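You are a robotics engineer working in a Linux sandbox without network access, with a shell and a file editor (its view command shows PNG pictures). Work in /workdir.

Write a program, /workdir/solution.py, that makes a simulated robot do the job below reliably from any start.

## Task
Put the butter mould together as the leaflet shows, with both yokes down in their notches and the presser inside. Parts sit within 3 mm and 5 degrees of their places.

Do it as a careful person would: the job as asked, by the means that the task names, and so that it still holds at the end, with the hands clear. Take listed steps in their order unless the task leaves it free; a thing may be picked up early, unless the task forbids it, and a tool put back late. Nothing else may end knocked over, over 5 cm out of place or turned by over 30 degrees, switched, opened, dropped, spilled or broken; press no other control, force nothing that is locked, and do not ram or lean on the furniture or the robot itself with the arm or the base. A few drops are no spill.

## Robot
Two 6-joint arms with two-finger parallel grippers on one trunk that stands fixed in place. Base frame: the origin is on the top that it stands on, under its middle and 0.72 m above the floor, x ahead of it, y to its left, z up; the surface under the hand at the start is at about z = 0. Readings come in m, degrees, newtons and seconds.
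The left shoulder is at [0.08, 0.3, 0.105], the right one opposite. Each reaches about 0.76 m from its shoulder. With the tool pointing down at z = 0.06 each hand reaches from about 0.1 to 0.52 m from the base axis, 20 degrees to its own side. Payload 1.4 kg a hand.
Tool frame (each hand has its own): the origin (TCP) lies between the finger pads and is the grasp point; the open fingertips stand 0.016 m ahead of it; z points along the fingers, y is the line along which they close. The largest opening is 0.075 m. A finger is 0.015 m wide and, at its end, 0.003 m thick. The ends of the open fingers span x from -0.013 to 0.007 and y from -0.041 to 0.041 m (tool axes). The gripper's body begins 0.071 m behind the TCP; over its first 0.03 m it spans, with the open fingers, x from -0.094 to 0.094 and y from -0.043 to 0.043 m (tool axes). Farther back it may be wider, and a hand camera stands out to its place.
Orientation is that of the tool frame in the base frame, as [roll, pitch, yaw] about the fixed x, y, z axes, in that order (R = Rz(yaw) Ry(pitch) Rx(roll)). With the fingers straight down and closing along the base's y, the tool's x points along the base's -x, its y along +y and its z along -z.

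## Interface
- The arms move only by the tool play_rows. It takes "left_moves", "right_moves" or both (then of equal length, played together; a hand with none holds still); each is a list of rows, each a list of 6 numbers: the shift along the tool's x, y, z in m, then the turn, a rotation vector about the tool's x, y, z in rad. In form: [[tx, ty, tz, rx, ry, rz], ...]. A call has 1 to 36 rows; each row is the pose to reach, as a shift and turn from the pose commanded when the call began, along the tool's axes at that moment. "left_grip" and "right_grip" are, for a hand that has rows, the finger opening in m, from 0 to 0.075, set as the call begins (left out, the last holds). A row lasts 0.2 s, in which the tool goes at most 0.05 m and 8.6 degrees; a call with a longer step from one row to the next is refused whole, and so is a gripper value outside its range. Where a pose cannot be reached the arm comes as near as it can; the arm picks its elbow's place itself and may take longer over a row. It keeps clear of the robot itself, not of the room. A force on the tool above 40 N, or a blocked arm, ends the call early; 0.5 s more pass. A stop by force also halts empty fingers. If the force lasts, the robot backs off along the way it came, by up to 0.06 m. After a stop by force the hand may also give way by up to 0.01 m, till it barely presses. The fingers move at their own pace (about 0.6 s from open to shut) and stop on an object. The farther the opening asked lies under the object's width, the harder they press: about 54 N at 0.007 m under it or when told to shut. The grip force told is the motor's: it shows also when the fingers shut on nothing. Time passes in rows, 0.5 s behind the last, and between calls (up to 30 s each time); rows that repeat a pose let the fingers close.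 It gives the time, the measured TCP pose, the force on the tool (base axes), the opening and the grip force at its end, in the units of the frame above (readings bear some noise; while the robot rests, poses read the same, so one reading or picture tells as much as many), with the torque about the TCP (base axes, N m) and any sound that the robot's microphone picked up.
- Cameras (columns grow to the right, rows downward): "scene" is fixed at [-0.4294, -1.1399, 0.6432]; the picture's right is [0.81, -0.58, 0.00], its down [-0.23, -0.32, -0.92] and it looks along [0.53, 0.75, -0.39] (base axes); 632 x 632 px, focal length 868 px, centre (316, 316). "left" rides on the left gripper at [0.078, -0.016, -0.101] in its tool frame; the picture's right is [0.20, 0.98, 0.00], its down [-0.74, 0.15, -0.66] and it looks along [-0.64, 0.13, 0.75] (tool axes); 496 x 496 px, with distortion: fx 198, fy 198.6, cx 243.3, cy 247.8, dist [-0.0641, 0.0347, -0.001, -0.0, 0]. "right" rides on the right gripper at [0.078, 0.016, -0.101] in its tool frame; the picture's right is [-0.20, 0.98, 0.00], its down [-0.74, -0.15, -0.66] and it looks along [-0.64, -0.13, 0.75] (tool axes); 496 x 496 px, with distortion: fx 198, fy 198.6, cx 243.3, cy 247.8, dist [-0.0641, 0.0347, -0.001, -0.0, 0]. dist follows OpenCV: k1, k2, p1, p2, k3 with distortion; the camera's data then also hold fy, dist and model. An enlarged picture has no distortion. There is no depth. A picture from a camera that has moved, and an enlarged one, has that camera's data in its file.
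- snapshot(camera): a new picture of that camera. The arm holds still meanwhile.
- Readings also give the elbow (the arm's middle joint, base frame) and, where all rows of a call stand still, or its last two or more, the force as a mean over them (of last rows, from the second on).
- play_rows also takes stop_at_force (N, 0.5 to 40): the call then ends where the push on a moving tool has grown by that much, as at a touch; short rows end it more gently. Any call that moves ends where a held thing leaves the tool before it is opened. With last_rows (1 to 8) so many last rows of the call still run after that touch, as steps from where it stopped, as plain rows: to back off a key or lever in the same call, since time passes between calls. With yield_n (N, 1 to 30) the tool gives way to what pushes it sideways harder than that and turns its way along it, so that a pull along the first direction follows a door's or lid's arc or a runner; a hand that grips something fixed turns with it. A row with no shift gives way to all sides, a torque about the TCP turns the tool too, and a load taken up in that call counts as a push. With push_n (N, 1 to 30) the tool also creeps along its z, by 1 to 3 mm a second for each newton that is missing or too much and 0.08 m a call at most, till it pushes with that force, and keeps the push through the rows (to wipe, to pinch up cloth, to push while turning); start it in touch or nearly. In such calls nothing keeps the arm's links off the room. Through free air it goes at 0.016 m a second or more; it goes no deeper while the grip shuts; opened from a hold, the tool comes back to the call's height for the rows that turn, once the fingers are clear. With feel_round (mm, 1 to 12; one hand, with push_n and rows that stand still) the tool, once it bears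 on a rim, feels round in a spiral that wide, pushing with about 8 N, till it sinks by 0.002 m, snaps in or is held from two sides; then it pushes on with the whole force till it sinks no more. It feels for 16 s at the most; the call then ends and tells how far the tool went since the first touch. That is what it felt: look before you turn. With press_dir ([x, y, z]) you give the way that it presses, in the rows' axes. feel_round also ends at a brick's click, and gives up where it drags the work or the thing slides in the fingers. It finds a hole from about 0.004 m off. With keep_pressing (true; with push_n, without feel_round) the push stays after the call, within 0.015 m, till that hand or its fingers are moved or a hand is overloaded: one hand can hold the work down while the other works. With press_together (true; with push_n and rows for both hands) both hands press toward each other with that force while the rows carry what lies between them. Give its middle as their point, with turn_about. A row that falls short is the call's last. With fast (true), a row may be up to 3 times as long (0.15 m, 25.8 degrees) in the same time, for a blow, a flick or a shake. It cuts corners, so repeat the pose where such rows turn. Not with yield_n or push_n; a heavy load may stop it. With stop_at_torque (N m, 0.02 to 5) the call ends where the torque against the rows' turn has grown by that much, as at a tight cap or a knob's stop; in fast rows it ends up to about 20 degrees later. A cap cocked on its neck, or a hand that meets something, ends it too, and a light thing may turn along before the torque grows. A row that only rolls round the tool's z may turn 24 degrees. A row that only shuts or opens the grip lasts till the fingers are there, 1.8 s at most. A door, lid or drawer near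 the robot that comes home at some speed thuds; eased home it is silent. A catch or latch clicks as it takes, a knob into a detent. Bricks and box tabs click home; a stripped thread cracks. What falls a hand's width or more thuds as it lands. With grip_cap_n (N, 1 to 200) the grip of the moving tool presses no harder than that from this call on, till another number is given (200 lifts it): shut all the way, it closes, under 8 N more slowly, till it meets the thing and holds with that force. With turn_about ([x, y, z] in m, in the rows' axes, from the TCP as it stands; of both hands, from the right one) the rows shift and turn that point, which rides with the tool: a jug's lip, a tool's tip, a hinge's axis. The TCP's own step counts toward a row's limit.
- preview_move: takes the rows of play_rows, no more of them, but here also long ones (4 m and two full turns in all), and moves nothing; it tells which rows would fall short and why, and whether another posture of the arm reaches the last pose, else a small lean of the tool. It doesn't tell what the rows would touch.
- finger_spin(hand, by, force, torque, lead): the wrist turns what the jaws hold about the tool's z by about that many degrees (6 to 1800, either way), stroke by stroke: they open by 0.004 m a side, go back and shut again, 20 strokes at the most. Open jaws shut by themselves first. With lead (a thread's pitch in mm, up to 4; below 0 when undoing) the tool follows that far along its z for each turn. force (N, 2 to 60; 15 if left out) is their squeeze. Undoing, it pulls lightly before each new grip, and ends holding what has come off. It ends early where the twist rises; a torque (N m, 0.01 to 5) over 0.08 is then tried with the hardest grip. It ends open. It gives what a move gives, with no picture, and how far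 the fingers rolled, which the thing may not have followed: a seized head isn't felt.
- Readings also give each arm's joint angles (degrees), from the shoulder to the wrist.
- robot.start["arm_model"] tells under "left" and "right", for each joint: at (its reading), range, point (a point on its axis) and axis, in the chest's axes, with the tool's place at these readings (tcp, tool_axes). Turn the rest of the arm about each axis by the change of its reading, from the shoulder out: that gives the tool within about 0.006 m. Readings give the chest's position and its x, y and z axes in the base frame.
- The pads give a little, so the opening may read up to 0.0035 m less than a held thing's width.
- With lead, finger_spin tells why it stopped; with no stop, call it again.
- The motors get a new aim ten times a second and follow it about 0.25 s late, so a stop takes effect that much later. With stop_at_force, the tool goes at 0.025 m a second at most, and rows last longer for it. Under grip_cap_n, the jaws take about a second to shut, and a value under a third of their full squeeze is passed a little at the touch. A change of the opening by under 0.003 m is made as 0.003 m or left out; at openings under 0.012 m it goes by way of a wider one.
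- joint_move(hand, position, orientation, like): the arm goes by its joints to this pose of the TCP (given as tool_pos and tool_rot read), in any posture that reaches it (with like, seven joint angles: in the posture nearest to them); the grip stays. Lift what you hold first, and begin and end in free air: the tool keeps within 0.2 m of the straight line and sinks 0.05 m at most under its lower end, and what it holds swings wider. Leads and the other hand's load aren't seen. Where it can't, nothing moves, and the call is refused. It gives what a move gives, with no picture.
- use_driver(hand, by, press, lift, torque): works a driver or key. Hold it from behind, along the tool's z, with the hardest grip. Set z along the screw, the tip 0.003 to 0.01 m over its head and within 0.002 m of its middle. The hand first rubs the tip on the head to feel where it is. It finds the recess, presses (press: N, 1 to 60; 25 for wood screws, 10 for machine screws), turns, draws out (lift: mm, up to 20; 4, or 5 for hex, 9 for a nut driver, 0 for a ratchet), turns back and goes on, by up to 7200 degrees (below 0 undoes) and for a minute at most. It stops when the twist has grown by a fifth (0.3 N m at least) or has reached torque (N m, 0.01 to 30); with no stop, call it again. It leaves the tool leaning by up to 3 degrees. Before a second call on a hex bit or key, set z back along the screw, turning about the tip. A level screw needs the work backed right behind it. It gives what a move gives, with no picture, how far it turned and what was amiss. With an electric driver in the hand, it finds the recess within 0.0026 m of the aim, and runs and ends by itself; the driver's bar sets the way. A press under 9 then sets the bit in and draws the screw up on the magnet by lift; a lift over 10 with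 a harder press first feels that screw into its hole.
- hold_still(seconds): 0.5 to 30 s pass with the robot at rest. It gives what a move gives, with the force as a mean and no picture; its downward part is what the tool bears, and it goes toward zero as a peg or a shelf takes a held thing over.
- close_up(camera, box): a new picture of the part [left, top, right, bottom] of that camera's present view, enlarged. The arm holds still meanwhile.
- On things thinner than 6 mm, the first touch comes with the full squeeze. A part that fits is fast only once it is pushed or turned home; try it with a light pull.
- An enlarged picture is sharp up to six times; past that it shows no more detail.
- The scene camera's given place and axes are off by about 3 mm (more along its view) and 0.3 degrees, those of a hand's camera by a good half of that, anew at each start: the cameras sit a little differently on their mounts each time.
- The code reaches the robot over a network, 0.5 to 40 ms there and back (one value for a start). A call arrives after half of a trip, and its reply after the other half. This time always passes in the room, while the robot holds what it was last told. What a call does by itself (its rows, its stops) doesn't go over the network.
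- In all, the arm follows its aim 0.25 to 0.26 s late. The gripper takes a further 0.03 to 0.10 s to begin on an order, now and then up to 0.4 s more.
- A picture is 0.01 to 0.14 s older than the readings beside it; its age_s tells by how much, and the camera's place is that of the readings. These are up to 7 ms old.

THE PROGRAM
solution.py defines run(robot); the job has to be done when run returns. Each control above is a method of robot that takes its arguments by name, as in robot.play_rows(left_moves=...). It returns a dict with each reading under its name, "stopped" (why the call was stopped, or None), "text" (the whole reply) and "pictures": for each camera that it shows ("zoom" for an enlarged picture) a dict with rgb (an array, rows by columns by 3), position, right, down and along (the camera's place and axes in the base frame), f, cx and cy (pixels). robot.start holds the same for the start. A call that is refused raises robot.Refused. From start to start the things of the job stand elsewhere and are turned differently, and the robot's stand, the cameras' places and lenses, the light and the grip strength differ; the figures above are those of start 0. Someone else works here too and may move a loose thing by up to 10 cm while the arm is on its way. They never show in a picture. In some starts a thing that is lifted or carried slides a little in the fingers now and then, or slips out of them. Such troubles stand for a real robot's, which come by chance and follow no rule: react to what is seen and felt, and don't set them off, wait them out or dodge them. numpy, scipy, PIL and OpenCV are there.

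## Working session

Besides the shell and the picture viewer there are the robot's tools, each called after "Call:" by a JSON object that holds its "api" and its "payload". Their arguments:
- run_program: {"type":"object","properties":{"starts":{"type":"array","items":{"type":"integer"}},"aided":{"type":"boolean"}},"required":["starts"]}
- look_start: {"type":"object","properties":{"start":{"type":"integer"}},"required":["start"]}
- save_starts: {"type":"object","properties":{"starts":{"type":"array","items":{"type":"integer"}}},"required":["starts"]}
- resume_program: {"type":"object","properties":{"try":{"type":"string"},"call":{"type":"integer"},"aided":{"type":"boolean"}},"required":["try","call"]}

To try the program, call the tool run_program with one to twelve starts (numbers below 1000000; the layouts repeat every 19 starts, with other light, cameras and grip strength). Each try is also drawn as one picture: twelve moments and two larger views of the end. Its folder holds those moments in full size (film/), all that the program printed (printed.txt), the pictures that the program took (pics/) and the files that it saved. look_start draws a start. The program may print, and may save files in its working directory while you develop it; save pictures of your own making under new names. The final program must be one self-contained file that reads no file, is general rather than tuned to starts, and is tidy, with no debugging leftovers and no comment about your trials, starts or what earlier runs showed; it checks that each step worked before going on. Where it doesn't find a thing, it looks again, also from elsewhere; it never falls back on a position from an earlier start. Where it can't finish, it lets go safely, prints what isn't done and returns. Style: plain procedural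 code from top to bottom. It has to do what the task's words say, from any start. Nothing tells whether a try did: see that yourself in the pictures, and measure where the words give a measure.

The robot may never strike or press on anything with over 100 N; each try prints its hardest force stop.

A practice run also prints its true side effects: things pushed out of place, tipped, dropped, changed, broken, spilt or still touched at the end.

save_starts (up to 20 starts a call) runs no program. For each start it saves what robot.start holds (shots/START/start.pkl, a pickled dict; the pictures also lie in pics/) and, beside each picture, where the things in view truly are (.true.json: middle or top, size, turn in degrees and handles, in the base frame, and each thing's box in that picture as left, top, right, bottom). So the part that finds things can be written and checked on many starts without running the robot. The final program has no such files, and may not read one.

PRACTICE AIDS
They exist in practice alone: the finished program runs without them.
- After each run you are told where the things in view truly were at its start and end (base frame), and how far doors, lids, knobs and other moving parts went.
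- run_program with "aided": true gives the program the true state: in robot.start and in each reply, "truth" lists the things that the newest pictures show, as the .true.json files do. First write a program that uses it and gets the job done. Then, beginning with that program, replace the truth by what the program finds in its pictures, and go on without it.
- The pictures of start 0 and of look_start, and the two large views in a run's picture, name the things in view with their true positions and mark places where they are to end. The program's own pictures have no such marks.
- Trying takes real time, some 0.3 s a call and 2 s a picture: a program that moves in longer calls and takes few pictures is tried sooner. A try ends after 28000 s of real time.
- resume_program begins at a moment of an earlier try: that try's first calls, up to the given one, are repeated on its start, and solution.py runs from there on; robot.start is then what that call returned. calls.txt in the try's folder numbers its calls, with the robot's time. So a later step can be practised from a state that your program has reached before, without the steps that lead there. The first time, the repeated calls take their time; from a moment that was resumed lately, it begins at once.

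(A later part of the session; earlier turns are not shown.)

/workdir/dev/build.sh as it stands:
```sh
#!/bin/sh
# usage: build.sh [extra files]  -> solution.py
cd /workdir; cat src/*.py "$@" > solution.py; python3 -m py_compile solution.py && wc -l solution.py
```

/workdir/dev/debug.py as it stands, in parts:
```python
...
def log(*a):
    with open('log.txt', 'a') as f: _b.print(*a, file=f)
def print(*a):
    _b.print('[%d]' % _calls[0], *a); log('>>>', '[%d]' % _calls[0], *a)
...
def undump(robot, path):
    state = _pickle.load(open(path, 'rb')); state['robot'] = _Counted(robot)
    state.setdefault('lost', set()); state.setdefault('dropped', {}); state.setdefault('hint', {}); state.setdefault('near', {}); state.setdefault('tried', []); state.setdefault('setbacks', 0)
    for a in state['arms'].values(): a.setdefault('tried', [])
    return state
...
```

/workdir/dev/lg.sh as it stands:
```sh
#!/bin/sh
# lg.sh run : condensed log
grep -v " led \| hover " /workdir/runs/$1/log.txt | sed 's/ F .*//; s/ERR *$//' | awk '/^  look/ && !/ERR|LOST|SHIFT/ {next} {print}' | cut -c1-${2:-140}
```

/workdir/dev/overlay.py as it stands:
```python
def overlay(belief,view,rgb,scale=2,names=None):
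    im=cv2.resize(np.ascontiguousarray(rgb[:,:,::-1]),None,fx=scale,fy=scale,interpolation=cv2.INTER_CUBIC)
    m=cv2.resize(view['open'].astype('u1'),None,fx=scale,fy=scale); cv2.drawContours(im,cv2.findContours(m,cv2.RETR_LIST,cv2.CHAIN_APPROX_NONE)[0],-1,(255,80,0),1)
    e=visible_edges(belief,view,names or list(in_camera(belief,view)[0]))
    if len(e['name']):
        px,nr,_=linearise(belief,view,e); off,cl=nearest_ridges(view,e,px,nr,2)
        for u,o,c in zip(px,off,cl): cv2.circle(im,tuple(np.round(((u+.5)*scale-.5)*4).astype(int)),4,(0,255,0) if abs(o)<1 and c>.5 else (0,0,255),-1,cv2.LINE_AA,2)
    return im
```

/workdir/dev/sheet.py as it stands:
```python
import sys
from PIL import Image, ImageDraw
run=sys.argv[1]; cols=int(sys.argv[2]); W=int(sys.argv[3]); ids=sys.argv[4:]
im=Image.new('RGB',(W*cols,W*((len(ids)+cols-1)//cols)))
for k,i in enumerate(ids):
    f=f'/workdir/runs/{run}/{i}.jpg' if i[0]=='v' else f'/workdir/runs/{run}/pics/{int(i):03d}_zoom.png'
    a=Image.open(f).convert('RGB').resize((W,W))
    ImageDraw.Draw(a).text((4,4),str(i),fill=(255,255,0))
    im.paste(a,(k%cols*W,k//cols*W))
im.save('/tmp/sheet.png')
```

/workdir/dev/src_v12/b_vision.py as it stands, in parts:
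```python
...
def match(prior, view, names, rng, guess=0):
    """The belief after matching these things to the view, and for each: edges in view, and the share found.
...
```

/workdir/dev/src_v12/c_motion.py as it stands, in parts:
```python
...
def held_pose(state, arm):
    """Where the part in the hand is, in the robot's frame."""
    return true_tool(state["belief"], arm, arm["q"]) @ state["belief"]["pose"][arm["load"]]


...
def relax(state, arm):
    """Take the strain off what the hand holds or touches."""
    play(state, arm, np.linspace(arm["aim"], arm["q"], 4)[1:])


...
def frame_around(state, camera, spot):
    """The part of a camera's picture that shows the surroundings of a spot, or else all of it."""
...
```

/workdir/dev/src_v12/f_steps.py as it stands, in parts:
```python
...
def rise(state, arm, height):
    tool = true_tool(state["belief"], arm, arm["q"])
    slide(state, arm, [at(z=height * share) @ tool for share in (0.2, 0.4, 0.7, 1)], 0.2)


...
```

Call:
{"api": "run_program", "payload": {"starts": [3013,3015,3016,2005,2006,2009,1004,5009,5010,6016,6021,6022], "aided": true}}

```text
start 3013: the program ran to its end; ended at 543 s after 288 calls; force stops 0; side effects: none; picture: runs/059_start3013/film.png
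truly, at the start (base frame, m): carved mould base middle [0.429, -0.135, 0.011], turned 175.0 degrees; mould side middle [0.345, 0.168, 0.046], turned 0.0 degrees; mould end middle [0.325, -0.284, 0.046], turned -90.0 degrees; mould yoke middle [0.359, 0.266, 0.019], turned 176.0 degrees; mould side middle [0.345, 0.112, 0.046], turned 0.0 degrees; mould end middle [0.325, -0.336, 0.046], turned -90.0 degrees; mould yoke middle [0.21, -0.036, 0.019], turned 84.0 degrees; butter presser middle [0.243, -0.546, 0.05], turned -10.0 degrees; cream crock middle [0.685, 0.4, 0.075], turned -90.0 degrees; leaflet middle [0.678, -0.115, 0.133], turned -93.0 degrees; butter crock middle [0.695, -0.56, 0.045], turned -90.0 degrees
truly, at the end (base frame, m): carved mould base middle [0.431, -0.134, 0.011], turned 175.0 degrees; mould side middle [0.427, -0.171, 0.05], turned 175.0 degrees; mould end middle [0.49, -0.14, 0.05], turned -5.0 degrees; mould yoke middle [0.508, -0.142, 0.076], turned -5.0 degrees; mould side middle [0.433, -0.099, 0.05], turned -5.0 degrees; mould end middle [0.37, -0.129, 0.05], turned -5.0 degrees; mould yoke middle [0.353, -0.127, 0.076], turned 175.0 degrees; butter presser middle [0.429, -0.136, 0.072], turned 175.0 degrees
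[288] The mould is put together.

start 3015: the program ran to its end; ended at 520 s after 283 calls; force stops 0; side effects: none; picture: runs/059_start3015/film.png
truly, at the start (base frame, m): carved mould base middle [0.317, 0.002, 0.011], turned 126.0 degrees; mould side middle [0.345, 0.268, 0.046], turned 0.0 degrees; mould end middle [0.325, -0.184, 0.046], turned -90.0 degrees; mould yoke middle [0.408, 0.413, 0.019], turned 63.0 degrees; mould side middle [0.345, 0.212, 0.046], turned 0.0 degrees; mould end middle [0.325, -0.236, 0.046], turned -90.0 degrees; mould yoke middle [0.247, 0.159, 0.019], turned 77.0 degrees; butter presser middle [0.389, -0.37, 0.05], turned -35.0 degrees; leaflet middle [0.652, -0.102, 0.133], turned -79.0 degrees; butter crock middle [0.695, -0.46, 0.045], turned -90.0 degrees; cream crock middle [0.685, 0.5, 0.075], turned -90.0 degrees
truly, at the end (base frame, m): carved mould base middle [0.315, 0.004, 0.011], turned 125.0 degrees; mould side middle [0.285, -0.016, 0.05], turned 124.0 degrees; mould end middle [0.349, -0.046, 0.05], turned -56.0 degrees; mould yoke middle [0.359, -0.06, 0.076], turned -56.0 degrees; mould side middle [0.345, 0.024, 0.05], turned -56.0 degrees; mould end middle [0.281, 0.053, 0.05], turned -56.0 degrees; mould yoke middle [0.271, 0.068, 0.076], turned 124.0 degrees; butter presser middle [0.315, 0.004, 0.072], turned -56.0 degrees
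[283] The mould is put together.

start 3016: the program ran to its end; ended at 530 s after 286 calls; force stops 0; side effects: none; picture: runs/059_start3016/film.png
truly, at the start (base frame, m): carved mould base middle [0.27, -0.248, 0.011], turned -62.0 degrees; mould side middle [0.295, 0.018, 0.046], turned 0.0 degrees; mould end middle [0.275, -0.434, 0.046], turned -90.0 degrees; mould yoke middle [0.464, -0.013, 0.019], turned 41.0 degrees; mould side middle [0.295, -0.038, 0.046], turned 0.0 degrees; mould end middle [0.275, -0.486, 0.046], turned -90.0 degrees; mould yoke middle [0.24, 0.162, 0.019], turned -2.0 degrees; butter presser middle [0.286, -0.626, 0.05], turned 40.0 degrees; leaflet middle [0.576, -0.383, 0.133], turned -90.0 degrees; cream crock middle [0.635, 0.25, 0.075], turned -90.0 degrees
truly, at the end (base frame, m): carved mould base middle [0.27, -0.246, 0.011], turned -64.0 degrees; mould side middle [0.237, -0.263, 0.05], turned 117.0 degrees; mould end middle [0.242, -0.193, 0.05], turned -63.0 degrees; mould yoke middle [0.235, -0.177, 0.076], turned -63.0 degrees; mould side middle [0.302, -0.23, 0.05], turned -63.0 degrees; mould end middle [0.296, -0.3, 0.05], turned -63.0 degrees; mould yoke middle [0.304, -0.316, 0.076], turned -63.0 degrees; butter presser middle [0.269, -0.247, 0.072], turned 117.0 degrees
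[286] The mould is put together.

start 2005: the program ran to its end; ended at 436 s after 244 calls; force stops 0; side effects: none; picture: runs/059_start2005/film.png
truly, at the start (base frame, m): carved mould base middle [0.35, -0.279, 0.011], turned -55.0 degrees; mould side middle [0.295, 0.018, 0.046], turned 0.0 degrees; mould end middle [0.275, -0.434, 0.046], turned -90.0 degrees; mould yoke middle [0.392, 0.077, 0.019], turned -76.0 degrees; mould side middle [0.295, -0.038, 0.046], turned 0.0 degrees; mould end middle [0.275, -0.486, 0.046], turned -90.0 degrees; mould yoke middle [0.227, 0.156, 0.019], turned -179.0 degrees; butter presser middle [0.349, -0.623, 0.05], turned 8.0 degrees; leaflet middle [0.576, -0.373, 0.133], turned -90.0 degrees; cream crock middle [0.635, 0.25, 0.075], turned -90.0 degrees
truly, at the end (base frame, m): carved mould base middle [0.348, -0.28, 0.011], turned -55.0 degrees; mould side middle [0.318, -0.3, 0.05], turned 125.0 degrees; mould end middle [0.382, -0.329, 0.05], turned -55.0 degrees; mould yoke middle [0.392, -0.344, 0.076], turned -55.0 degrees; mould side middle [0.377, -0.259, 0.05], turned -55.0 degrees; mould end middle [0.313, -0.23, 0.05], turned -55.0 degrees; mould yoke middle [0.304, -0.216, 0.076], turned 125.0 degrees; butter presser middle [0.347, -0.28, 0.072], turned 125.0 degrees
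[244] The mould is put together.

start 2006: the program ran to its end; ended at 527 s after 285 calls; force stops 0; side effects: none; picture: runs/059_start2006/film.png
truly, at the start (base frame, m): carved mould base middle [0.429, -0.135, 0.011], turned 175.0 degrees; mould side middle [0.345, 0.168, 0.046], turned 0.0 degrees; mould end middle [0.325, -0.284, 0.046], turned -90.0 degrees; mould yoke middle [0.359, 0.266, 0.019], turned 176.0 degrees; mould side middle [0.345, 0.112, 0.046], turned 0.0 degrees; mould end middle [0.325, -0.336, 0.046], turned -90.0 degrees; mould yoke middle [0.21, -0.036, 0.019], turned 84.0 degrees; butter presser middle [0.243, -0.546, 0.05], turned -10.0 degrees; cream crock middle [0.685, 0.4, 0.075], turned -90.0 degrees; leaflet middle [0.678, -0.115, 0.133], turned -93.0 degrees; butter crock middle [0.695, -0.56, 0.045], turned -90.0 degrees
truly, at the end (base frame, m): carved mould base middle [0.433, -0.136, 0.011], turned 175.0 degrees; mould side middle [0.43, -0.171, 0.05], turned 175.0 degrees; mould end middle [0.493, -0.141, 0.05], turned -5.0 degrees; mould yoke middle [0.511, -0.143, 0.076], turned -6.0 degrees; mould side middle [0.436, -0.1, 0.05], turned -6.0 degrees; mould end middle [0.373, -0.13, 0.05], turned -6.0 degrees; mould yoke middle [0.355, -0.128, 0.076], turned 174.0 degrees; butter presser middle [0.432, -0.136, 0.072], turned 174.0 degrees
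[285] The mould is put together.

start 2009: the program ran to its end; ended at 764 s after 377 calls; force stops 0; side effects: none; picture: runs/059_start2009/film.png
truly, at the start (base frame, m): carved mould base middle [0.27, -0.248, 0.011], turned -62.0 degrees; mould side middle [0.295, 0.018, 0.046], turned 0.0 degrees; mould end middle [0.275, -0.434, 0.046], turned -90.0 degrees; mould yoke middle [0.464, -0.013, 0.019], turned 41.0 degrees; mould side middle [0.295, -0.038, 0.046], turned 0.0 degrees; mould end middle [0.275, -0.486, 0.046], turned -90.0 degrees; mould yoke middle [0.24, 0.162, 0.019], turned -2.0 degrees; butter presser middle [0.286, -0.626, 0.05], turned 40.0 degrees; leaflet middle [0.576, -0.383, 0.133], turned -90.0 degrees; cream crock middle [0.635, 0.25, 0.075], turned -90.0 degrees
truly, at the end (base frame, m): carved mould base middle [0.272, -0.255, 0.011], turned -63.0 degrees; mould side middle [0.304, -0.238, 0.05], turned -63.0 degrees; mould end middle [0.299, -0.308, 0.05], turned -63.0 degrees; mould yoke middle [0.236, -0.185, 0.076], turned -63.0 degrees; mould side middle [0.239, -0.271, 0.05], turned 117.0 degrees; mould end middle [0.244, -0.201, 0.05], turned -63.0 degrees; mould yoke middle [0.307, -0.324, 0.076], turned -63.0 degrees; butter presser middle [0.272, -0.254, 0.072], turned 117.0 degrees
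[32]   !! play_rows stopped in row 12 (right hand): the held thing left the tool; the commanded pose is now the measured one []
[34] Setback: side 2 has left the fingers
[328] Setback: presser has been moved
[353] Setback: presser did not go home
[377] The mould is put together.

start 1004: the program ran to its end; ended at 580 s after 318 calls; force stops 0; side effects: none; picture: runs/059_start1004/film.png
truly, at the start (base frame, m): carved mould base middle [0.254, -0.126, 0.011], turned 70.0 degrees; mould side middle [0.345, 0.168, 0.046], turned 0.0 degrees; mould end middle [0.325, -0.284, 0.046], turned -90.0 degrees; mould yoke middle [0.287, 0.232, 0.019], turned 41.0 degrees; mould side middle [0.345, 0.112, 0.046], turned 0.0 degrees; mould end middle [0.325, -0.336, 0.046], turned -90.0 degrees; mould yoke middle [0.438, 0.356, 0.019], turned -101.0 degrees; butter presser middle [0.184, -0.429, 0.05], turned -102.0 degrees; leaflet middle [0.559, -0.221, 0.133], turned -72.0 degrees; cream crock middle [0.685, 0.4, 0.075], turned -90.0 degrees; butter crock middle [0.695, -0.56, 0.045], turned -90.0 degrees
truly, at the end (base frame, m): carved mould base middle [0.251, -0.127, 0.011], turned 70.0 degrees; mould side middle [0.217, -0.115, 0.05], turned 70.0 degrees; mould end middle [0.229, -0.184, 0.05], turned -110.0 degrees; mould yoke middle [0.224, -0.2, 0.076], turned -111.0 degrees; mould side middle [0.285, -0.14, 0.05], turned -110.0 degrees; mould end middle [0.271, -0.071, 0.05], turned -110.0 degrees; mould yoke middle [0.278, -0.054, 0.076], turned -111.0 degrees; butter presser middle [0.25, -0.128, 0.072], turned -110.0 degrees
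[102] Setback: side 1 did not go home
[318] The mould is put together.

start 5009: the program ran to its end; ended at 581 s after 311 calls; force stops 0; side effects: none; picture: runs/059_start5009/film.png
truly, at the start (base frame, m): carved mould base middle [0.386, -0.007, 0.011], turned -29.0 degrees; mould side middle [0.345, 0.268, 0.046], turned 0.0 degrees; mould end middle [0.325, -0.184, 0.046], turned -90.0 degrees; mould yoke middle [0.138, 0.438, 0.019], turned 82.0 degrees; mould side middle [0.345, 0.212, 0.046], turned 0.0 degrees; mould end middle [0.325, -0.236, 0.046], turned -90.0 degrees; mould yoke middle [0.326, 0.374, 0.019], turned -25.0 degrees; butter presser middle [0.303, -0.376, 0.05], turned 55.0 degrees; butter crock middle [0.695, -0.46, 0.045], turned -90.0 degrees; cream crock middle [0.685, 0.5, 0.075], turned -90.0 degrees; leaflet middle [0.675, 0.05, 0.133], turned -95.0 degrees
truly, at the end (base frame, m): carved mould base middle [0.383, -0.007, 0.011], turned -29.0 degrees; mould side middle [0.4, 0.025, 0.05], turned -29.0 degrees; mould end middle [0.33, 0.023, 0.05], turned -29.0 degrees; mould yoke middle [0.315, 0.032, 0.076], turned 151.0 degrees; mould side middle [0.365, -0.038, 0.05], turned 150.0 degrees; mould end middle [0.435, -0.036, 0.05], turned -29.0 degrees; mould yoke middle [0.451, -0.045, 0.076], turned 151.0 degrees; butter presser middle [0.381, -0.007, 0.072], turned 151.0 degrees
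[311] The mould is put together.

start 5010: the program ran to its end; ended at 571 s after 301 calls; force stops 0; side effects: none; picture: runs/059_start5010/film.png
truly, at the start (base frame, m): carved mould base middle [0.317, 0.002, 0.011], turned 126.0 degrees; mould side middle [0.345, 0.268, 0.046], turned 0.0 degrees; mould end middle [0.325, -0.184, 0.046], turned -90.0 degrees; mould yoke middle [0.408, 0.413, 0.019], turned 63.0 degrees; mould side middle [0.345, 0.212, 0.046], turned 0.0 degrees; mould end middle [0.325, -0.236, 0.046], turned -90.0 degrees; mould yoke middle [0.247, 0.159, 0.019], turned 77.0 degrees; butter presser middle [0.389, -0.37, 0.05], turned -35.0 degrees; leaflet middle [0.652, -0.102, 0.133], turned -79.0 degrees; butter crock middle [0.695, -0.46, 0.045], turned -90.0 degrees; cream crock middle [0.685, 0.5, 0.075], turned -90.0 degrees
truly, at the end (base frame, m): carved mould base middle [0.316, 0.005, 0.011], turned 125.0 degrees; mould side middle [0.286, -0.016, 0.05], turned 125.0 degrees; mould end middle [0.281, 0.054, 0.05], turned -55.0 degrees; mould yoke middle [0.271, 0.068, 0.076], turned 125.0 degrees; mould side middle [0.345, 0.025, 0.05], turned -55.0 degrees; mould end middle [0.35, -0.044, 0.05], turned -55.0 degrees; mould yoke middle [0.36, -0.059, 0.076], turned -55.0 degrees; butter presser middle [0.314, 0.004, 0.072], turned -55.0 degrees
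[301] The mould is put together.

start 6016: the program ran to its end; ended at 638 s after 333 calls; force stops 0; side effects: none; picture: runs/059_start6016/film.png
truly, at the start (base frame, m): carved mould base middle [0.386, -0.007, 0.011], turned -29.0 degrees; mould side middle [0.345, 0.268, 0.046], turned 0.0 degrees; mould end middle [0.325, -0.184, 0.046], turned -90.0 degrees; mould yoke middle [0.138, 0.438, 0.019], turned 82.0 degrees; mould side middle [0.345, 0.212, 0.046], turned 0.0 degrees; mould end middle [0.325, -0.236, 0.046], turned -90.0 degrees; mould yoke middle [0.326, 0.374, 0.019], turned -25.0 degrees; butter presser middle [0.303, -0.376, 0.05], turned 55.0 degrees; butter crock middle [0.695, -0.46, 0.045], turned -90.0 degrees; cream crock middle [0.685, 0.5, 0.075], turned -90.0 degrees; leaflet middle [0.675, 0.05, 0.133], turned -95.0 degrees
truly, at the end (base frame, m): carved mould base middle [0.384, -0.007, 0.011], turned -29.0 degrees; mould side middle [0.401, 0.025, 0.05], turned -29.0 degrees; mould end middle [0.436, -0.036, 0.05], turned -29.0 degrees; mould yoke middle [0.316, 0.031, 0.076], turned 151.0 degrees; mould side middle [0.366, -0.038, 0.05], turned 151.0 degrees; mould end middle [0.331, 0.023, 0.05], turned -29.0 degrees; mould yoke middle [0.452, -0.045, 0.076], turned 151.0 degrees; butter presser middle [0.382, -0.007, 0.072], turned 151.0 degrees
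[133] Setback: end 2 could not be lined up
[333] The mould is put together.

start 6021: the program ran to its end; ended at 523 s after 280 calls; force stops 0; side effects: none; picture: runs/059_start6021/film.png
truly, at the start (base frame, m): carved mould base middle [0.388, -0.18, 0.011], turned -90.0 degrees; mould side middle [0.345, 0.068, 0.046], turned 0.0 degrees; mould end middle [0.325, -0.384, 0.046], turned -90.0 degrees; mould yoke middle [0.141, 0.16, 0.019], turned 30.0 degrees; mould side middle [0.345, 0.012, 0.046], turned 0.0 degrees; mould end middle [0.325, -0.436, 0.046], turned -90.0 degrees; mould yoke middle [0.393, 0.306, 0.019], turned -176.0 degrees; butter presser middle [0.296, -0.609, 0.05], turned -2.0 degrees; leaflet middle [0.623, -0.203, 0.133], turned -86.0 degrees; cream crock middle [0.685, 0.3, 0.075], turned -90.0 degrees
truly, at the end (base frame, m): carved mould base middle [0.387, -0.184, 0.011], turned -91.0 degrees; mould side middle [0.422, -0.184, 0.05], turned -91.0 degrees; mould end middle [0.387, -0.124, 0.05], turned -91.0 degrees; mould yoke middle [0.387, -0.106, 0.076], turned -91.0 degrees; mould side middle [0.35, -0.183, 0.05], turned 89.0 degrees; mould end middle [0.385, -0.244, 0.05], turned -91.0 degrees; mould yoke middle [0.385, -0.262, 0.076], turned -91.0 degrees; butter presser middle [0.385, -0.185, 0.072], turned 89.0 degrees
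[280] The mould is put together.

start 6022: the program ran to its end; ended at 579 s after 306 calls; force stops 0; side effects: none; picture: runs/059_start6022/film.png
truly, at the start (base frame, m): carved mould base middle [0.24, -0.111, 0.011], turned 148.0 degrees; mould side middle [0.345, 0.168, 0.046], turned 0.0 degrees; mould end middle [0.325, -0.284, 0.046], turned -90.0 degrees; mould yoke middle [0.438, -0.097, 0.019], turned -175.0 degrees; mould side middle [0.345, 0.112, 0.046], turned 0.0 degrees; mould end middle [0.325, -0.336, 0.046], turned -90.0 degrees; mould yoke middle [0.277, 0.319, 0.019], turned -28.0 degrees; butter presser middle [0.197, -0.433, 0.05], turned 39.0 degrees; leaflet middle [0.625, -0.122, 0.133], turned -75.0 degrees; cream crock middle [0.685, 0.4, 0.075], turned -90.0 degrees; butter crock middle [0.695, -0.56, 0.045], turned -90.0 degrees
truly, at the end (base frame, m): carved mould base middle [0.23, -0.117, 0.011], turned 168.0 degrees; mould side middle [0.238, -0.082, 0.05], turned -12.0 degrees; mould end middle [0.172, -0.105, 0.05], turned -12.0 degrees; mould yoke middle [0.307, -0.134, 0.076], turned 168.0 degrees; mould side middle [0.223, -0.153, 0.05], turned 168.0 degrees; mould end middle [0.289, -0.13, 0.05], turned -12.0 degrees; mould yoke middle [0.154, -0.101, 0.076], turned 168.0 degrees; butter presser middle [0.23, -0.118, 0.072], turned 168.0 degrees
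[152] Setback: end 1 did not go home
[157] Setback: base is not seen where it should be
[306] The mould is put together.
```

```bash
cd /workdir; dev/lg.sh 059_start6022 190 | sed -n '/TAKE end 1/,/TAKE yoke/p' | head -80
```

```text
TAKE end 1 right call 116 [ 0.  0. 54.] [ 0.3  0.  -1. ]
 fit end 1 call 128 right (-1, 1) hold [ 0.3  1.1 54.4]
  look 46 c135 right base:191/0.85 end1:41/0.68   ERR side2-tilt4/4
  look 47 c136 scene base:278/0.98 end1:52/0.46   ERR side2-tilt4/4
      leans -0.5 4.3
  look 48 c138 right base:190/0.85 end1:37/0.65   ERR side2-tilt3/3
  look 49 c139 scene base:284/0.98 end1:51/0.49   ERR side2-tilt3/3
      leans -0.6 3.3
  look 50 c141 right base:195/0.90 end1:37/0.65   ERR side2-tilt2/2
  look 51 c142 scene base:283/0.97 end1:52/0.54   ERR side2-tilt2/2
      leans -0.3 2.3
   SHIFTED end 1 held [-1.8  0.  -2.9  0.2  2.8 -0.1]
      leans 0.2 -0.1
  look 54 c151 right base:139/0.94 end1:19/0.74   ERR side1-tilt7/7 side2-tilt7/6
  look 55 c152 scene base:218/0.83 end1:49/0.51   ERR side1-tilt7/6 side2-tilt7/7
      end [ 1.9 -0.5 14.2] [-0.2  1.2 -0.2]
  base moved [-0.8 -0.1] 0.0 q [ 59. -10. 123.  49.  -1.   2.]
>>> [152] Setback: end 1 did not go home
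 fit end 1 call 154 right (1, 1) hold [ 0.3  1.4 55.4]
  look 56 c156 right base:167/0.10 end1:56/0.82 end2:67/0.12 side1:178/0.06 side2:129/0.05 LOST ['base']  ERR side1[21  7  0] side1-tilt0/6 side2[-6 12  0] side2-tilt5/7 end2[ -1 -12   0]
  look 57 c157 scene base:263/0.06 end1:49/0.59 end2:29/0.00 side1:214/0.07 side2:139/0.10 LOST ['base']  ERR side1[21  8  0] side1-tilt0/6 side2[-7 12  0] side2-tilt5/7 end2[ -2 -12   0]
      end [-6.4  6.6 87.9] [ 0.1  0.7 44.8]
  base moved [-0.2 -0. ] -0.0 q [ 54.  -6. 103.  73. -13. -46.]
>>> [157] Setback: base is not seen where it should be
  look 58 c159 right base:191/0.10 end1:56/0.79 end2:76/0.08 side1:263/0.08 side2:160/0.09 LOST ['base']  ERR side1[21  7  0] side1-tilt0/6 side2[-7 11  0] side2-tilt5/7 end2[ -2 -13   0]
  look 59 c162 scene base:287/0.17 end2:64/0.19 side1:236/0.19 side2:244/0.17   ERR side1[ 1  5 -1] side1-tilt0/6 end1[-3 -9  0] side2-tilt5/5
  look 60 c164 right base:81/1.00 end1:41/0.88 end2:52/0.60 side1:173/0.21   ERR side1[ 1  5 -1] side1-tilt0/6 side2-tilt5/5
STAND end 1 call 164
  look 61 c166 right base:55/0.87 end1:56/0.96 end2:25/0.28 side1:82/0.27 side2:87/0.44 LOST ['base']  ERR side1[1 6 0] side1-tilt0/6 side2-tilt5/5
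  look 62 c173 right base:55/0.80 side1:130/0.25 LOST ['base']  ERR side1[1 6 0] side1-tilt0/6 side2-tilt5/5
  look 63 c174 scene base:81/0.96 side1:160/0.07   ERR side1[1 5 0] side1-tilt0/6 side2-tilt5/5
TAKE end 1 right call 174 [ 0.  0. 54.] [ 0.1  0.  -1. ]
  look 64 c176 right base:87/0.85 side1:114/0.28   ERR side1[1 5 0] side1-tilt0/6 side2-tilt5/5
  look 65 c179 right base:80/0.88   ERR side1[1 5 0] side1-tilt0/6 side2-tilt5/5
  look 66 c185 right base:90/0.77 end1:55/0.85 end2:21/0.29 side1:84/0.30   ERR side1[1 5 0] side1-tilt0/6 side2-tilt5/5
 fit end 1 call 187 right (-1, 1) hold [ 0.7  0.5 54.4]
  look 67 c189 right base:257/0.96 end1:55/0.75 side1:131/0.18   ERR side1[1 5 0] side1-tilt0/6 side2-tilt5/5
  look 68 c190 scene base:249/0.94 end1:78/0.86 side1:212/0.12   ERR side1[1 5 0] side1-tilt0/6 side2-tilt5/5
  look 69 c193 right base:237/0.85 end1:38/0.61   ERR end1[3 0 0]
      leans -0.1 0.8
  look 71 c200 right base:212/0.96   ERR side1-tilt2/3
  look 72 c201 scene base:210/0.77   ERR side1-tilt2/2
      end [-0.9 -0.2  0.1] [-0.5  0.3 -0.3]
  base moved [-0.1 -0.3] -0.1 q [ 61.  -7. 124.  55.  -3. -16.]
TAKE yoke 2 right call 206 [ 0.   0.  44.5] [-0.3  0.  -1. ]
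```

```bash
cd /workdir; for r in runs/05[789]_*; do echo "$r $(grep 'base moved' $r/log.txt | sed 's/ q .*//; s/  base moved//' | tr -d '[]' | awk '{d=sqrt($1*$1+$2*$2); if (d>3.5 || $3>2 || $3<-2) printf "(%d: %.1fmm %.1fdeg) ", NR, d, $3}')"; done | grep "("; dev/lg.sh 059_start2009 170 | sed -n '/TAKE presser/,$p' | head -70
```

```text
runs/057_start7001 (1: 5.8mm -0.8deg) (2: 3.8mm -0.8deg) 
runs/057_start7003 (1: 5.7mm 0.5deg) 
runs/057_start7006 (1: 6.0mm -0.3deg) (2: 7.0mm -1.3deg) 
runs/057_start7009 (1: 4.1mm -0.8deg) (2: 5.1mm -0.5deg) 
runs/057_start7010 (1: 4.1mm -0.5deg) (2: 4.2mm -0.1deg) 
runs/057_start7012 (1: 3.5mm 0.1deg) 
runs/058_start7013 (1: 3.9mm 0.1deg) 
runs/058_start7014 (1: 4.5mm 0.0deg) 
runs/058_start7015 (1: 3.8mm -0.1deg) 
runs/058_start7016 (1: 7.3mm -0.7deg) (2: 5.5mm -0.1deg) 
runs/058_start7019 (2: 5.7mm -0.7deg) 
runs/058_start7020 (1: 5.1mm -0.5deg) 
runs/058_start7022 (1: 6.3mm -0.3deg) 
runs/058_start7024 (2: 3.7mm -1.2deg) 
runs/059_start1004 (1: 3.8mm 0.2deg) 
runs/059_start2006 (1: 5.2mm 0.1deg) 
runs/059_start2009 (1: 9.4mm -0.1deg) (2: 3.7mm -0.6deg) 
runs/059_start3013 (1: 5.5mm 0.6deg) 
runs/059_start3016 (1: 5.0mm -0.4deg) (2: 6.2mm -0.9deg) 
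runs/059_start6021 (1: 4.0mm -0.6deg) (2: 5.6mm -0.3deg) 
runs/059_start6022 (2: 4.9mm -0.4deg) 
TAKE presser right call 325 [ 0.  0. 75.] [ 0.  -0.3 -1. ]
   FOUND presser [ 262.8 -571.8   46. ] up [-0. -0. 10.] 2.2s
>>> [328] Setback: presser has been moved
TAKE presser right call 328 [ 0.  0. 75.] [ 0.  -0.1 -1. ]
  look 104 c339 right presser:116/0.99   ERR presser[ 0  0 -3]
 fit presser call 341 right (1, -1) hold [ 0.2  0.1 75. ]
  look 105 c343 right base:172/0.91 presser:112/0.83   ERR presser[-1  0 -4]
  look 106 c344 scene base:230/0.56 end1:17/0.12 end2:31/0.10 presser:121/0.60   ERR presser[ 0  0 -4]
  look 107 c346 right base:160/0.94 presser:114/0.82   ERR presser[ 0  0 -4]
  look 108 c352 right base:166/0.88 presser:30/0.87   ERR presser[-1  0 -4]
   SHIFTED presser held [ 0.4  1.  -4.5  3.1  0.1  0. ]
  look 109 c353 scene base:221/0.81 end2:31/0.29 presser:33/0.97   ERR presser[ 0 -2 -9] presser-tilt0/3
      end [-0.8  0.9 -3.4] [3.2 0.  0.4]
  base moved [ 0.2 -0. ] 0.1 q [ 14. -10. 119.  64.  -4. -22.]
>>> [353] Setback: presser did not go home
 fit presser call 355 right (1, -1) hold [-0.4  3.  79.9]
   SHIFTED presser held [-0.3 -0.6  5.2 -2.7 -0.2 -0. ]
  look 110 c357 right base:179/0.93 presser:112/0.82   ERR presser[-1 -1 -4]
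  look 111 c358 scene base:219/0.74 end2:31/0.06 presser:105/0.62   ERR presser[-1  0 -4]
  look 112 c361 right base:169/0.91 presser:113/0.84   ERR presser[-1 -2 -4]
  look 113 c368 right base:166/0.87 presser:31/0.97   ERR presser[-1  0 -4]
  look 114 c369 scene base:217/0.77 end2:31/0.03 presser:38/0.76   ERR presser[-1  0 -4]
      end [-0.1 -0.  -0.4] [ 0.2 -0.1 -0. ]
  base moved [-0.  -0.1] 0.0 q [ 14. -10. 119.  64.  -3. -21.]
  look 115 c373 right base:162/0.84   ERR presser[ 0 -1 -4]
  look 116 c374 scene base:237/0.79 end2:31/0.19   ERR presser[ 0 -1 -4]
  look 117 c376 right base:158/0.55 end2:78/0.19   ERR presser[ 0 -1 -4]
>>> [377] The mould is put together.
```

```bash
cd /workdir; sed -n '138,160p' runs/059_start6022/calls.txt | cut -c1-220; sed -n '/ fit end 1 call 128/,/look 57/p' runs/059_start6022/log.txt | grep -v "^  look" | cut -c1-160; python dev/sheet.py 059_start6022 3 500 v052 v053 v054 v055 v056 v057
```

```text
138 259.0 s close_up
139 259.9 s close_up
140 268.2 s play_rows
141 268.2 s close_up
142 269.2 s close_up
143 277.1 s play_rows
144 277.1 s close_up
145 278.6 s close_up
146 281.3 s play_rows
147 283.0 s play_rows
148 284.8 s play_rows
149 287.1 s play_rows
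150 288.2 s play_rows
151 288.2 s close_up
152 288.7 s close_up
153 290.7 s play_rows
154 293.7 s play_rows
155 297.6 s play_rows
156 297.6 s close_up
157 301.5 s close_up
158 308.0 s play_rows
159 308.0 s close_up
160 319.9 s play_rows
 fit end 1 call 128 right (-1, 1) hold [ 0.3  1.1 54.4]
      hover [-3.2  4.8 86.7] [-0.2  0.  44.9] F [-0.2, 0.6, 0.1]
      led [ 0.6 -0.5 51.3] [ 0.1 -0.4  0. ] F [1.9, 0.7, 2.2]
      leans -0.5 4.3
      led [ 1.1  0.1 51.1] [-0.2 -0.1 -0.1] F [-0.3, -1.4, -0.6]
      leans -0.6 3.3
      led [ 0.1 -0.2 50.8] [-0.3 -0.2  0.1] F [-0.3, -2.0, -1.8]
      leans -0.3 2.3
      led [-1.4 -0.6 50.9] [-0.3 -0.5  0.1] F [0.5, -0.9, -0.9]
   SHIFTED end 1 held [-1.8  0.  -2.9  0.2  2.8 -0.1]
      leans 0.2 -0.1
      led [ 3.3 -1.3 25. ] [-0.1 -0.9  0. ] F [-0.3, -0.1, 0.9]
      led [ 2.1 -0.4 15.3] [-0.1  0.7  0. ] F [-0.8, -1.5, 15.8]
      led [ 2.1 -0.2 14.9] [-0.1  0.7  0. ] F [-0.8, -2.2, 17.3]
      led [ 1.9 -1.  14. ] [-0.5  0.9  0.2] F [0.2, 0.9, 14.0]
      end [ 1.9 -0.5 14.2] [-0.2  1.2 -0.2] F 
  base moved [-0.8 -0.1] 0.0 q [ 59. -10. 123.  49.  -1.   2.]
>>> [152] Setback: end 1 did not go home
 fit end 1 call 154 right (1, 1) hold [ 0.3  1.4 55.4]
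```

View /tmp/sheet.png

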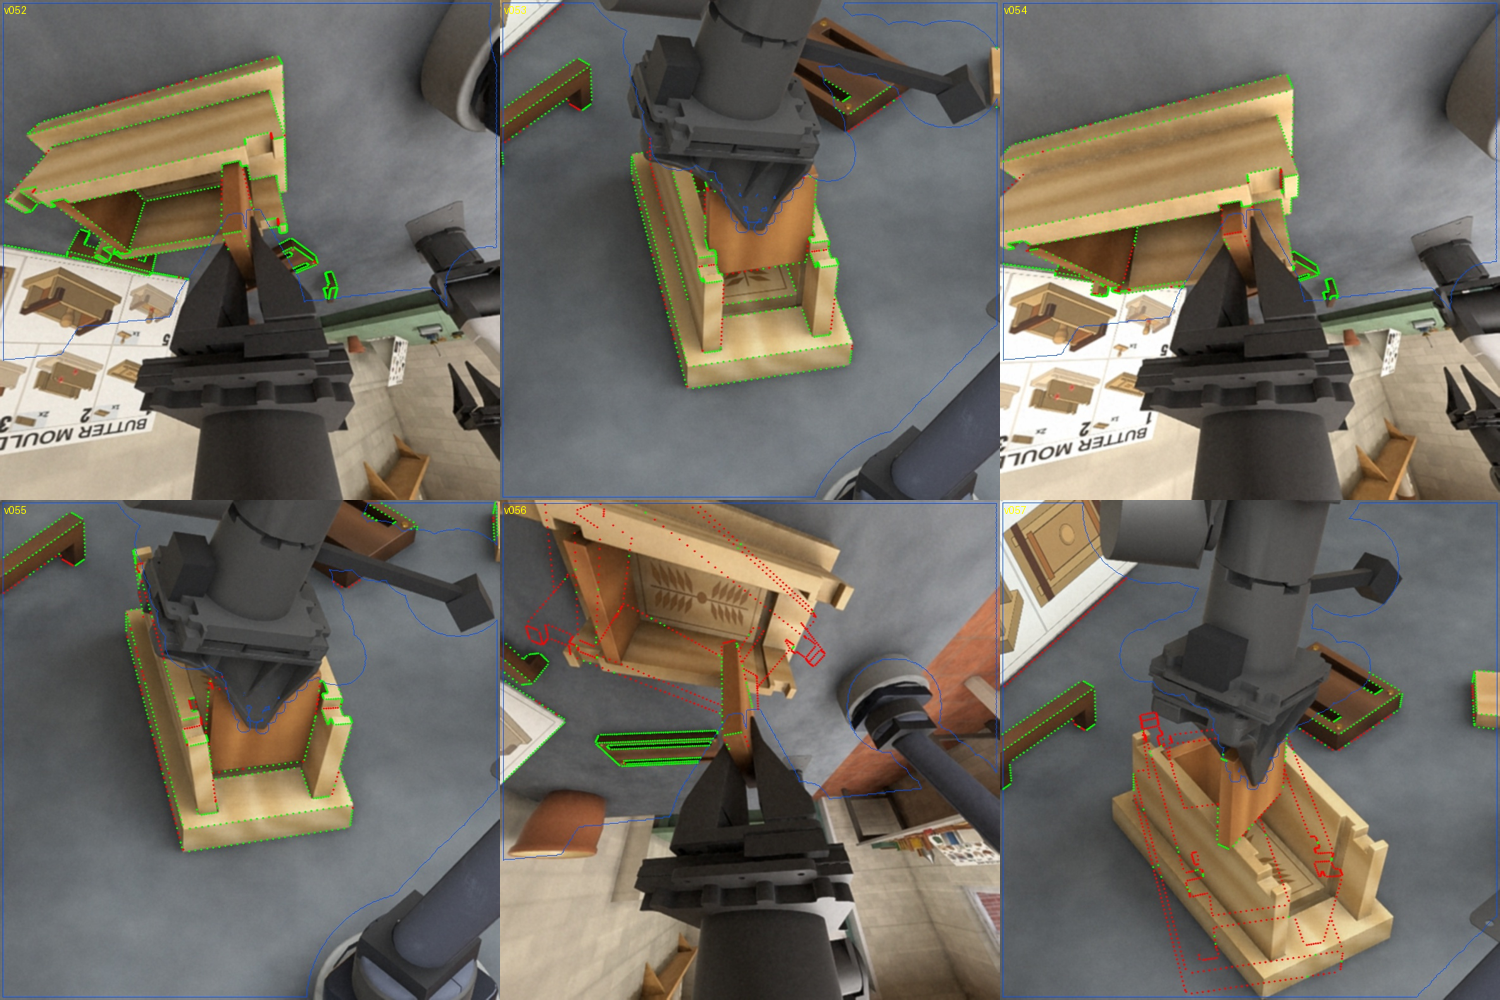

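```bash
cd /workdir; cat > dev/t_drift.py <<'EOF'
import glob,re,sys,numpy as np
rows=[]
for f in sorted(sum((glob.glob('/workdir/runs/%s/log.txt'%p) for p in sys.argv[1:]),[])):
    L=open(f).read().split('\n'); i=0
    while i<len(L):
        if L[i].startswith(' fit end'):
            j=i+1; leds=[]; ok=True; nl=0
            while j<len(L) and not L[j].startswith('  base moved'):
                if 'leans' in L[j]: leds=leds[-1:]; nl+=1
                m=re.match(r'\s+led \[(.*?)\] \[(.*?)\]',L[j])
                if m: leds.append(np.array(m.group(1).split(),float))
                j+=1
            bad=L[j+1][:60] if L[j+1].startswith('>>>') else ''
            if len(leds)>1: rows.append((f.split('/')[3],nl,np.array(leds),bad))
            i=j
        i+=1
D=np.array([np.abs(r[2][1:3,:2]-r[2][0,:2]).max(0) for r in rows]); print(len(rows),'drift x pct',np.percentile(D[:,0],[50,80,95,100]),'y',np.percentile(D[:,1],[50,80,95,100]))
X=np.array([np.abs(r[2][1:3,0]).max() for r in rows]); print('abs x',np.percentile(X,[50,80,95,100]))
for r,d,x in zip(rows,D,X):
    if r[3] or x>2.5: print(r[0],'wags',r[1]-1,' '.join(str(v.round(1)) for v in r[2]),r[3])
EOF
python dev/t_drift.py '05[12789]_*'
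```

```text
119 drift x pct [1.2  2.24 2.9  4.7 ] y [1.3 2.  2.7 3.3]
abs x [1.   1.8  2.84 6.8 ]
051_start3016 wags 0 [ 0.6  1.  51.5] [ 0.  -0.9 28.4] [-0.1 -1.2  6.1] [ 0.4 -0.6  4.6] >>> [108] Setback: end 1 did not go home
052_start4005 wags 4 [ 4.   0.4 49.9] [ 5.3 -0.2 28.2] [ 5.9 -0.3  6.7] [5.  0.2 5.2] >>> [145] Setback: end 1 did not go home
052_start4005 wags 5 [-3.5  0.6 49.6] [-5.5  0.2 26.8] [-6.8  0.2  7. ] [-4.8 -0.4  4.4] >>> [175] Setback: end 1 did not go home
057_start7004 wags 3 [-2.8  0.1 49. ] [-2.4 -0.8 26.5] [-2.8 -0.5  0.3] [-3.2 -0.4 -0.7] 
057_start7007 wags 2 [ 1.   0.4 51.8] [ 2.7  0.2 30.9] [3.2 0.5 9.5] [2.7 0.4 6.4] [0.7 0.1 3.9] >>> [107] Setback: end 2 did not go home
058_start7013 wags 1 [-1.1 -1.  51.1] [ 2.8  1.1 27.6] [3.2 1.5 4. ] [ 3.3  0.6 -1.5] 
058_start7014 wags 0 [ 0.3 -0.7 53.9] [ 2.  -1.5 29. ] [ 1.1 -2.3  5.1] [ 1.  -2.2  0.1] >>> [123] Setback: end 1 did not go home
058_start7016 wags 1 [-1.1  0.8 53. ] [ 0.5  0.2 28.7] [ 1.4  0.5 10.5] [0.8 0.1 9.8] [ 0.9 -0.   9.6] >>> [116] Setback: end 2 did not go home
058_start7019 wags 0 [ 0.4  0.6 52.9] [-2.7 -0.7 30.1] [-1.1 -0.2  8.2] [-0.9 -0.3  0.8] [-0.8 -0.8 -0.7] 
058_start7019 wags 0 [ 0.   1.3 54.5] [-2.2 -0.6 31.6] [-2.6 -0.2 10. ] [-2.2 -0.4  2.6] [-2.1 -0.3  2.2] 
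059_start1004 wags 3 [-1.9 -0.2 50.1] [-2.8  0.5 27.1] [-3.3  0.2  5. ] [-3.3  0.3 -0.6] 
059_start6016 wags 0 [ 0.2 -2.4 55.8] [-2.7 -1.2 27.8] [-0.9 -1.2  2.4] [-1.4  0.5  1.4] 
059_start6022 wags 3 [-1.4 -0.6 50.9] [ 3.3 -1.3 25. ] [ 2.1 -0.4 15.3] [ 2.1 -0.2 14.9] [ 1.9 -1.  14. ] >>> [152] Setback: end 1 did not go home
```

```bash
cd /workdir; sed -n '/ fit end 1 call/,/did not go home/p' runs/058_start7014/log.txt | head -24 | cut -c1-170; echo; sed -n '/ fit end 2 call/,/did not go home/p' runs/058_start7016/log.txt | head -26 | cut -c1-170; echo; grep -B12 "did not go home" runs/059_start1004/log.txt | cut -c1-170; grep -B14 "could not be lined" runs/059_start6016/log.txt | cut -c1-170
```

```text
 fit end 1 call 110 right (1, 1) hold [ 1.9 -0.2 53. ]
  look 37 c112 right base:217/0.84 end1:56/0.77  
  look 38 c113 scene base:43/0.86  
      hover [-3.5  5.9 87.9] [ 0.   0.1 45.1] F [-0.2, 0.5, 0.8]
      led [ 0.3 -0.7 53.9] [-0.2  0.1 -0.3] F [3.4, 1.0, 0.6]
  look 39 c116 right base:253/0.96 end1:40/0.57   ERR end1[2 0 2]
  look 40 c117 scene base:46/0.65 side1:22/0.14 LOST ['base'] 
      leans -0.1 -0.1
      led [ 2.  -1.5 29. ] [-0.7  0.  -0.5] F [0.8, 0.8, 1.0]
      led [ 1.1 -2.3  5.1] [-0.5  0.  -0.4] F [0.0, 0.4, 1.2]
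      led [ 1.  -2.2  0.1] [ 0.4 -0.  -0.4] F [3.7, 1.0, 8.7]
  look 41 c122 right base:162/0.93 siderack:134/0.57 side2:148/0.56  
  look 42 c123 scene base:40/0.75 side1:24/0.00 LOST ['base'] 
      end [ 1.2 -0.1  1. ] [ 0.7  0.  -0.2] F 
  base moved [-0.7  0.1] -0.0 q [ 30.   6. 110.  59.  14.  79.]
>>> [123] Setback: end 1 did not go home
 fit end 1 call 127 right (1, 1) hold [ 1.8 -0.4 53. ]
  look 44 c129 right base:326/0.68 end1:56/0.77  
  look 45 c130 scene base:65/0.92  
      hover [-4.8  5.4 89.8] [-0.5  0.4 45.3] F [0.3, 1.4, 0.5]
      led [ 1.4 -0.3 55.8] [-0.7  0.  -0.1] F [1.0, 0.7, 1.6]
  look 46 c134 right base:235/0.89 end1:40/0.57   ERR side2-tilt2/2
  look 47 c135 scene base:93/0.85   ERR side2-tilt2/2
      leans -0.4 1.7

 fit end 2 call 96 right (-1, 1) hold [ 0.7  0.1 55.2]
  look 32 c98 right base:325/0.84 end2:56/0.66   ERR presser[-8 -2 -4]
  look 33 c99 scene base:290/0.94 end2:29/0.76   ERR presser[-8 -2 -4]
  look 34 c102 right base:337/0.90 end2:56/0.62   ERR presser[-8 -2 -4]
      hover [-4.1  5.9 87.9] [ 0.3 -0.  45. ] F [-1.1, -0.2, -1.2]
      led [ 1.6 -1.2 53.4] [-0.1 -0.1  0. ] F [2.1, 2.9, 2.2]
  look 35 c105 right base:210/0.98 end2:40/0.47   ERR side1-tilt3/4 presser[-8 -1 -4]
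  look 36 c106 scene base:274/0.95 endrack:87/0.52 end2:27/0.85   ERR side1-tilt3/3 presser[-9 -2 -4]
      leans 0.0 3.3
      led [-1.1  0.8 53. ] [-0.   0.1  0. ] F [2.2, 3.8, 0.7]
  look 37 c108 right base:255/1.00 end2:41/0.61   ERR presser[-9 -1 -4]
  look 38 c109 scene base:230/0.93 endrack:92/0.54 end2:25/0.84   ERR presser[-8 -2 -4]
      leans 1.5 -0.2
      led [ 0.5  0.2 28.7] [ 0.1 -0.9 -0.1] F [0.0, 0.4, 1.4]
      led [ 1.4  0.5 10.5] [-0.  -0.6 -0.2] F [-0.5, 0.6, 8.5]
      led [0.8 0.1 9.8] [-0.4  0.1 -0. ] F [0.9, 1.0, 12.5]
      led [ 0.9 -0.   9.6] [-0.8  0.4  0. ] F [0.3, 4.2, 11.8]
  look 39 c115 right base:187/0.97 end2:17/0.12   ERR end2[ 2  0 11] presser[-8 -2 -4]
  look 40 c116 scene base:242/0.90 side2:168/0.45   ERR end2[ 2  0 11] presser[-8 -2 -4]
      end [-0.5 -0.2 10.5] [-1.   0.6 -0.2] F 
  base moved [-0.9 -0.3] -0.1 q [ 71.  10. 102.  52.  -9. -38.]
>>> [116] Setback: end 2 did not go home
 fit end 2 call 118 right (-1, 1) hold [ 1.5 -0.3 53.9]
  look 41 c120 right base:179/0.98 end2:56/0.57   ERR end2[ 0  0 11] presser[-8 -2 -4]
   SHIFTED end 2 held [  0.1  -0.1 -10.7  -0.   -0.5   0.2]
  look 42 c121 scene base:277/0.91 end2:37/0.86   ERR presser[-8 -2 -4]

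 fit side 1 call 90 right (1, 1) hold [-0.5  0.5 52.5]
  look 27 c92 right base:235/0.94 side1:107/0.97  
  look 28 c94 right base:200/0.91 side1:91/0.96  
  look 29 c95 scene base:191/0.94 side1:126/0.64  
      hover [-4.5 -3.6 21.6] [-5.7  2.4 -0. ] F [-0.3, 1.0, -2.3]
      led [2.3 6.4 7.7] [0.5 1.2 0.2] F [0.4, 2.8, 7.2]
      led [3.4 6.7 9. ] [0.  0.1 0.2] F [1.9, 1.7, 13.0]
      led [3.7 6.5 9.1] [-0.6 -0.4  0.2] F [0.5, 1.9, 12.8]
  look 30 c101 right base:182/0.99 side1:79/0.89  
  look 31 c102 scene base:137/0.84 side1:119/0.67  
      end [2.2 4.1 9.3] [-0.7  0.   0.1] F 
  base moved [0.8 0.2] -0.1 q [ 52.  -0. 116.  60.  -1. -20.]
>>> [102] Setback: side 1 did not go home
  look 36 c109 right side1:60/0.57 base:94/0.99  
  look 37 c114 right base:115/0.99 end2:56/0.96  
 fit end 2 call 116 right (-1, 1) hold [ 0.2 -0.1 54.5]
   SHIFTED end 2 held [ 4.2 -0.  -3.4 -0.  -7.9 -0.1]
  look 38 c118 right base:332/0.80 end2:59/0.78   ERR end2[-1 -1  3]
  look 39 c119 scene base:101/0.87   ERR end2[0 0 3]
  settle [2.6 0.1 5.9] [-3.5  2.7 -0. ]
   SHIFTED end 2 held [ 2.7  0.  -3.  -0.  -4.  -0. ]
  look 40 c124 right base:316/0.84 end2:60/0.78   ERR end2[-1 -1  3]
  settle [2.1 0.1 9.9] [-5.1  4.8  0.3]
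  look 41 c129 right base:320/0.86 end2:60/0.82   ERR end2[-2  0  4]
  settle [ 3.6 -0.4 10.6] [-5.   4.5 -0. ]
      end [-3.   7.9 77.2] [ 3.   6.2 44.9] F [2.7, 2.4, 1.7]
  base moved [-0.   0.4] 0.1 q [43. 39. 46. 86. -1. 26.]
>>> [133] Setback: end 2 could not be lined up
```

```bash
cd /workdir; cat dev/x_resume.py; cat dev/resume_from; ls runs/059_start6022/st1[45]*; cat > dev/x_pull.py <<'EOF'


def run(robot):
    state = undump(robot, '/workdir/runs/059_start6022/st152.pkl'); arm = state['arms']['right']
    def snap(tag):
        r = state['robot'].close_up(camera='scene', box=frame_around(state, 'scene', held_pose(state, arm)[:3, 3] * [1, 1, 0] + [0, 0, .05]))
        cv2.imwrite('p_%s.jpg' % tag, r['pictures']['zoom']['rgb'][:, :, ::-1])
        t = state['robot'].truth or []
        print(tag, held_pose(state, arm)[2, 3] * 1e3, [(x['name'][-4:], x['centre'], x['yaw'], x['tilt']) for x in t if 'base' in x['name'] or 'side' in x['name']])
    snap('0'); relax(state, arm); snap('1')
    for i in range(4):
        rise(state, arm, 20); snap('r%d' % i)
EOF
dev/build.sh dev/debug.py dev/x_pull.py
```

```text
def run(robot):
    state = undump(robot, '/workdir/runs/' + open('/workdir/dev/resume_from').read().strip() + '.pkl'); state['setbacks'] = 0
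    for a in state['arms'].values(): log('resume offset', (tool_at(a, a['q']) - tool_reading(robot.start, a['hand']))[:3, 3] * 1e3)
    print('done' if work(state) else 'NOT DONE')
026_start42/st294
runs/059_start6022/st152.pkl
runs/059_start6022/st157.pkl
2403 solution.py
```

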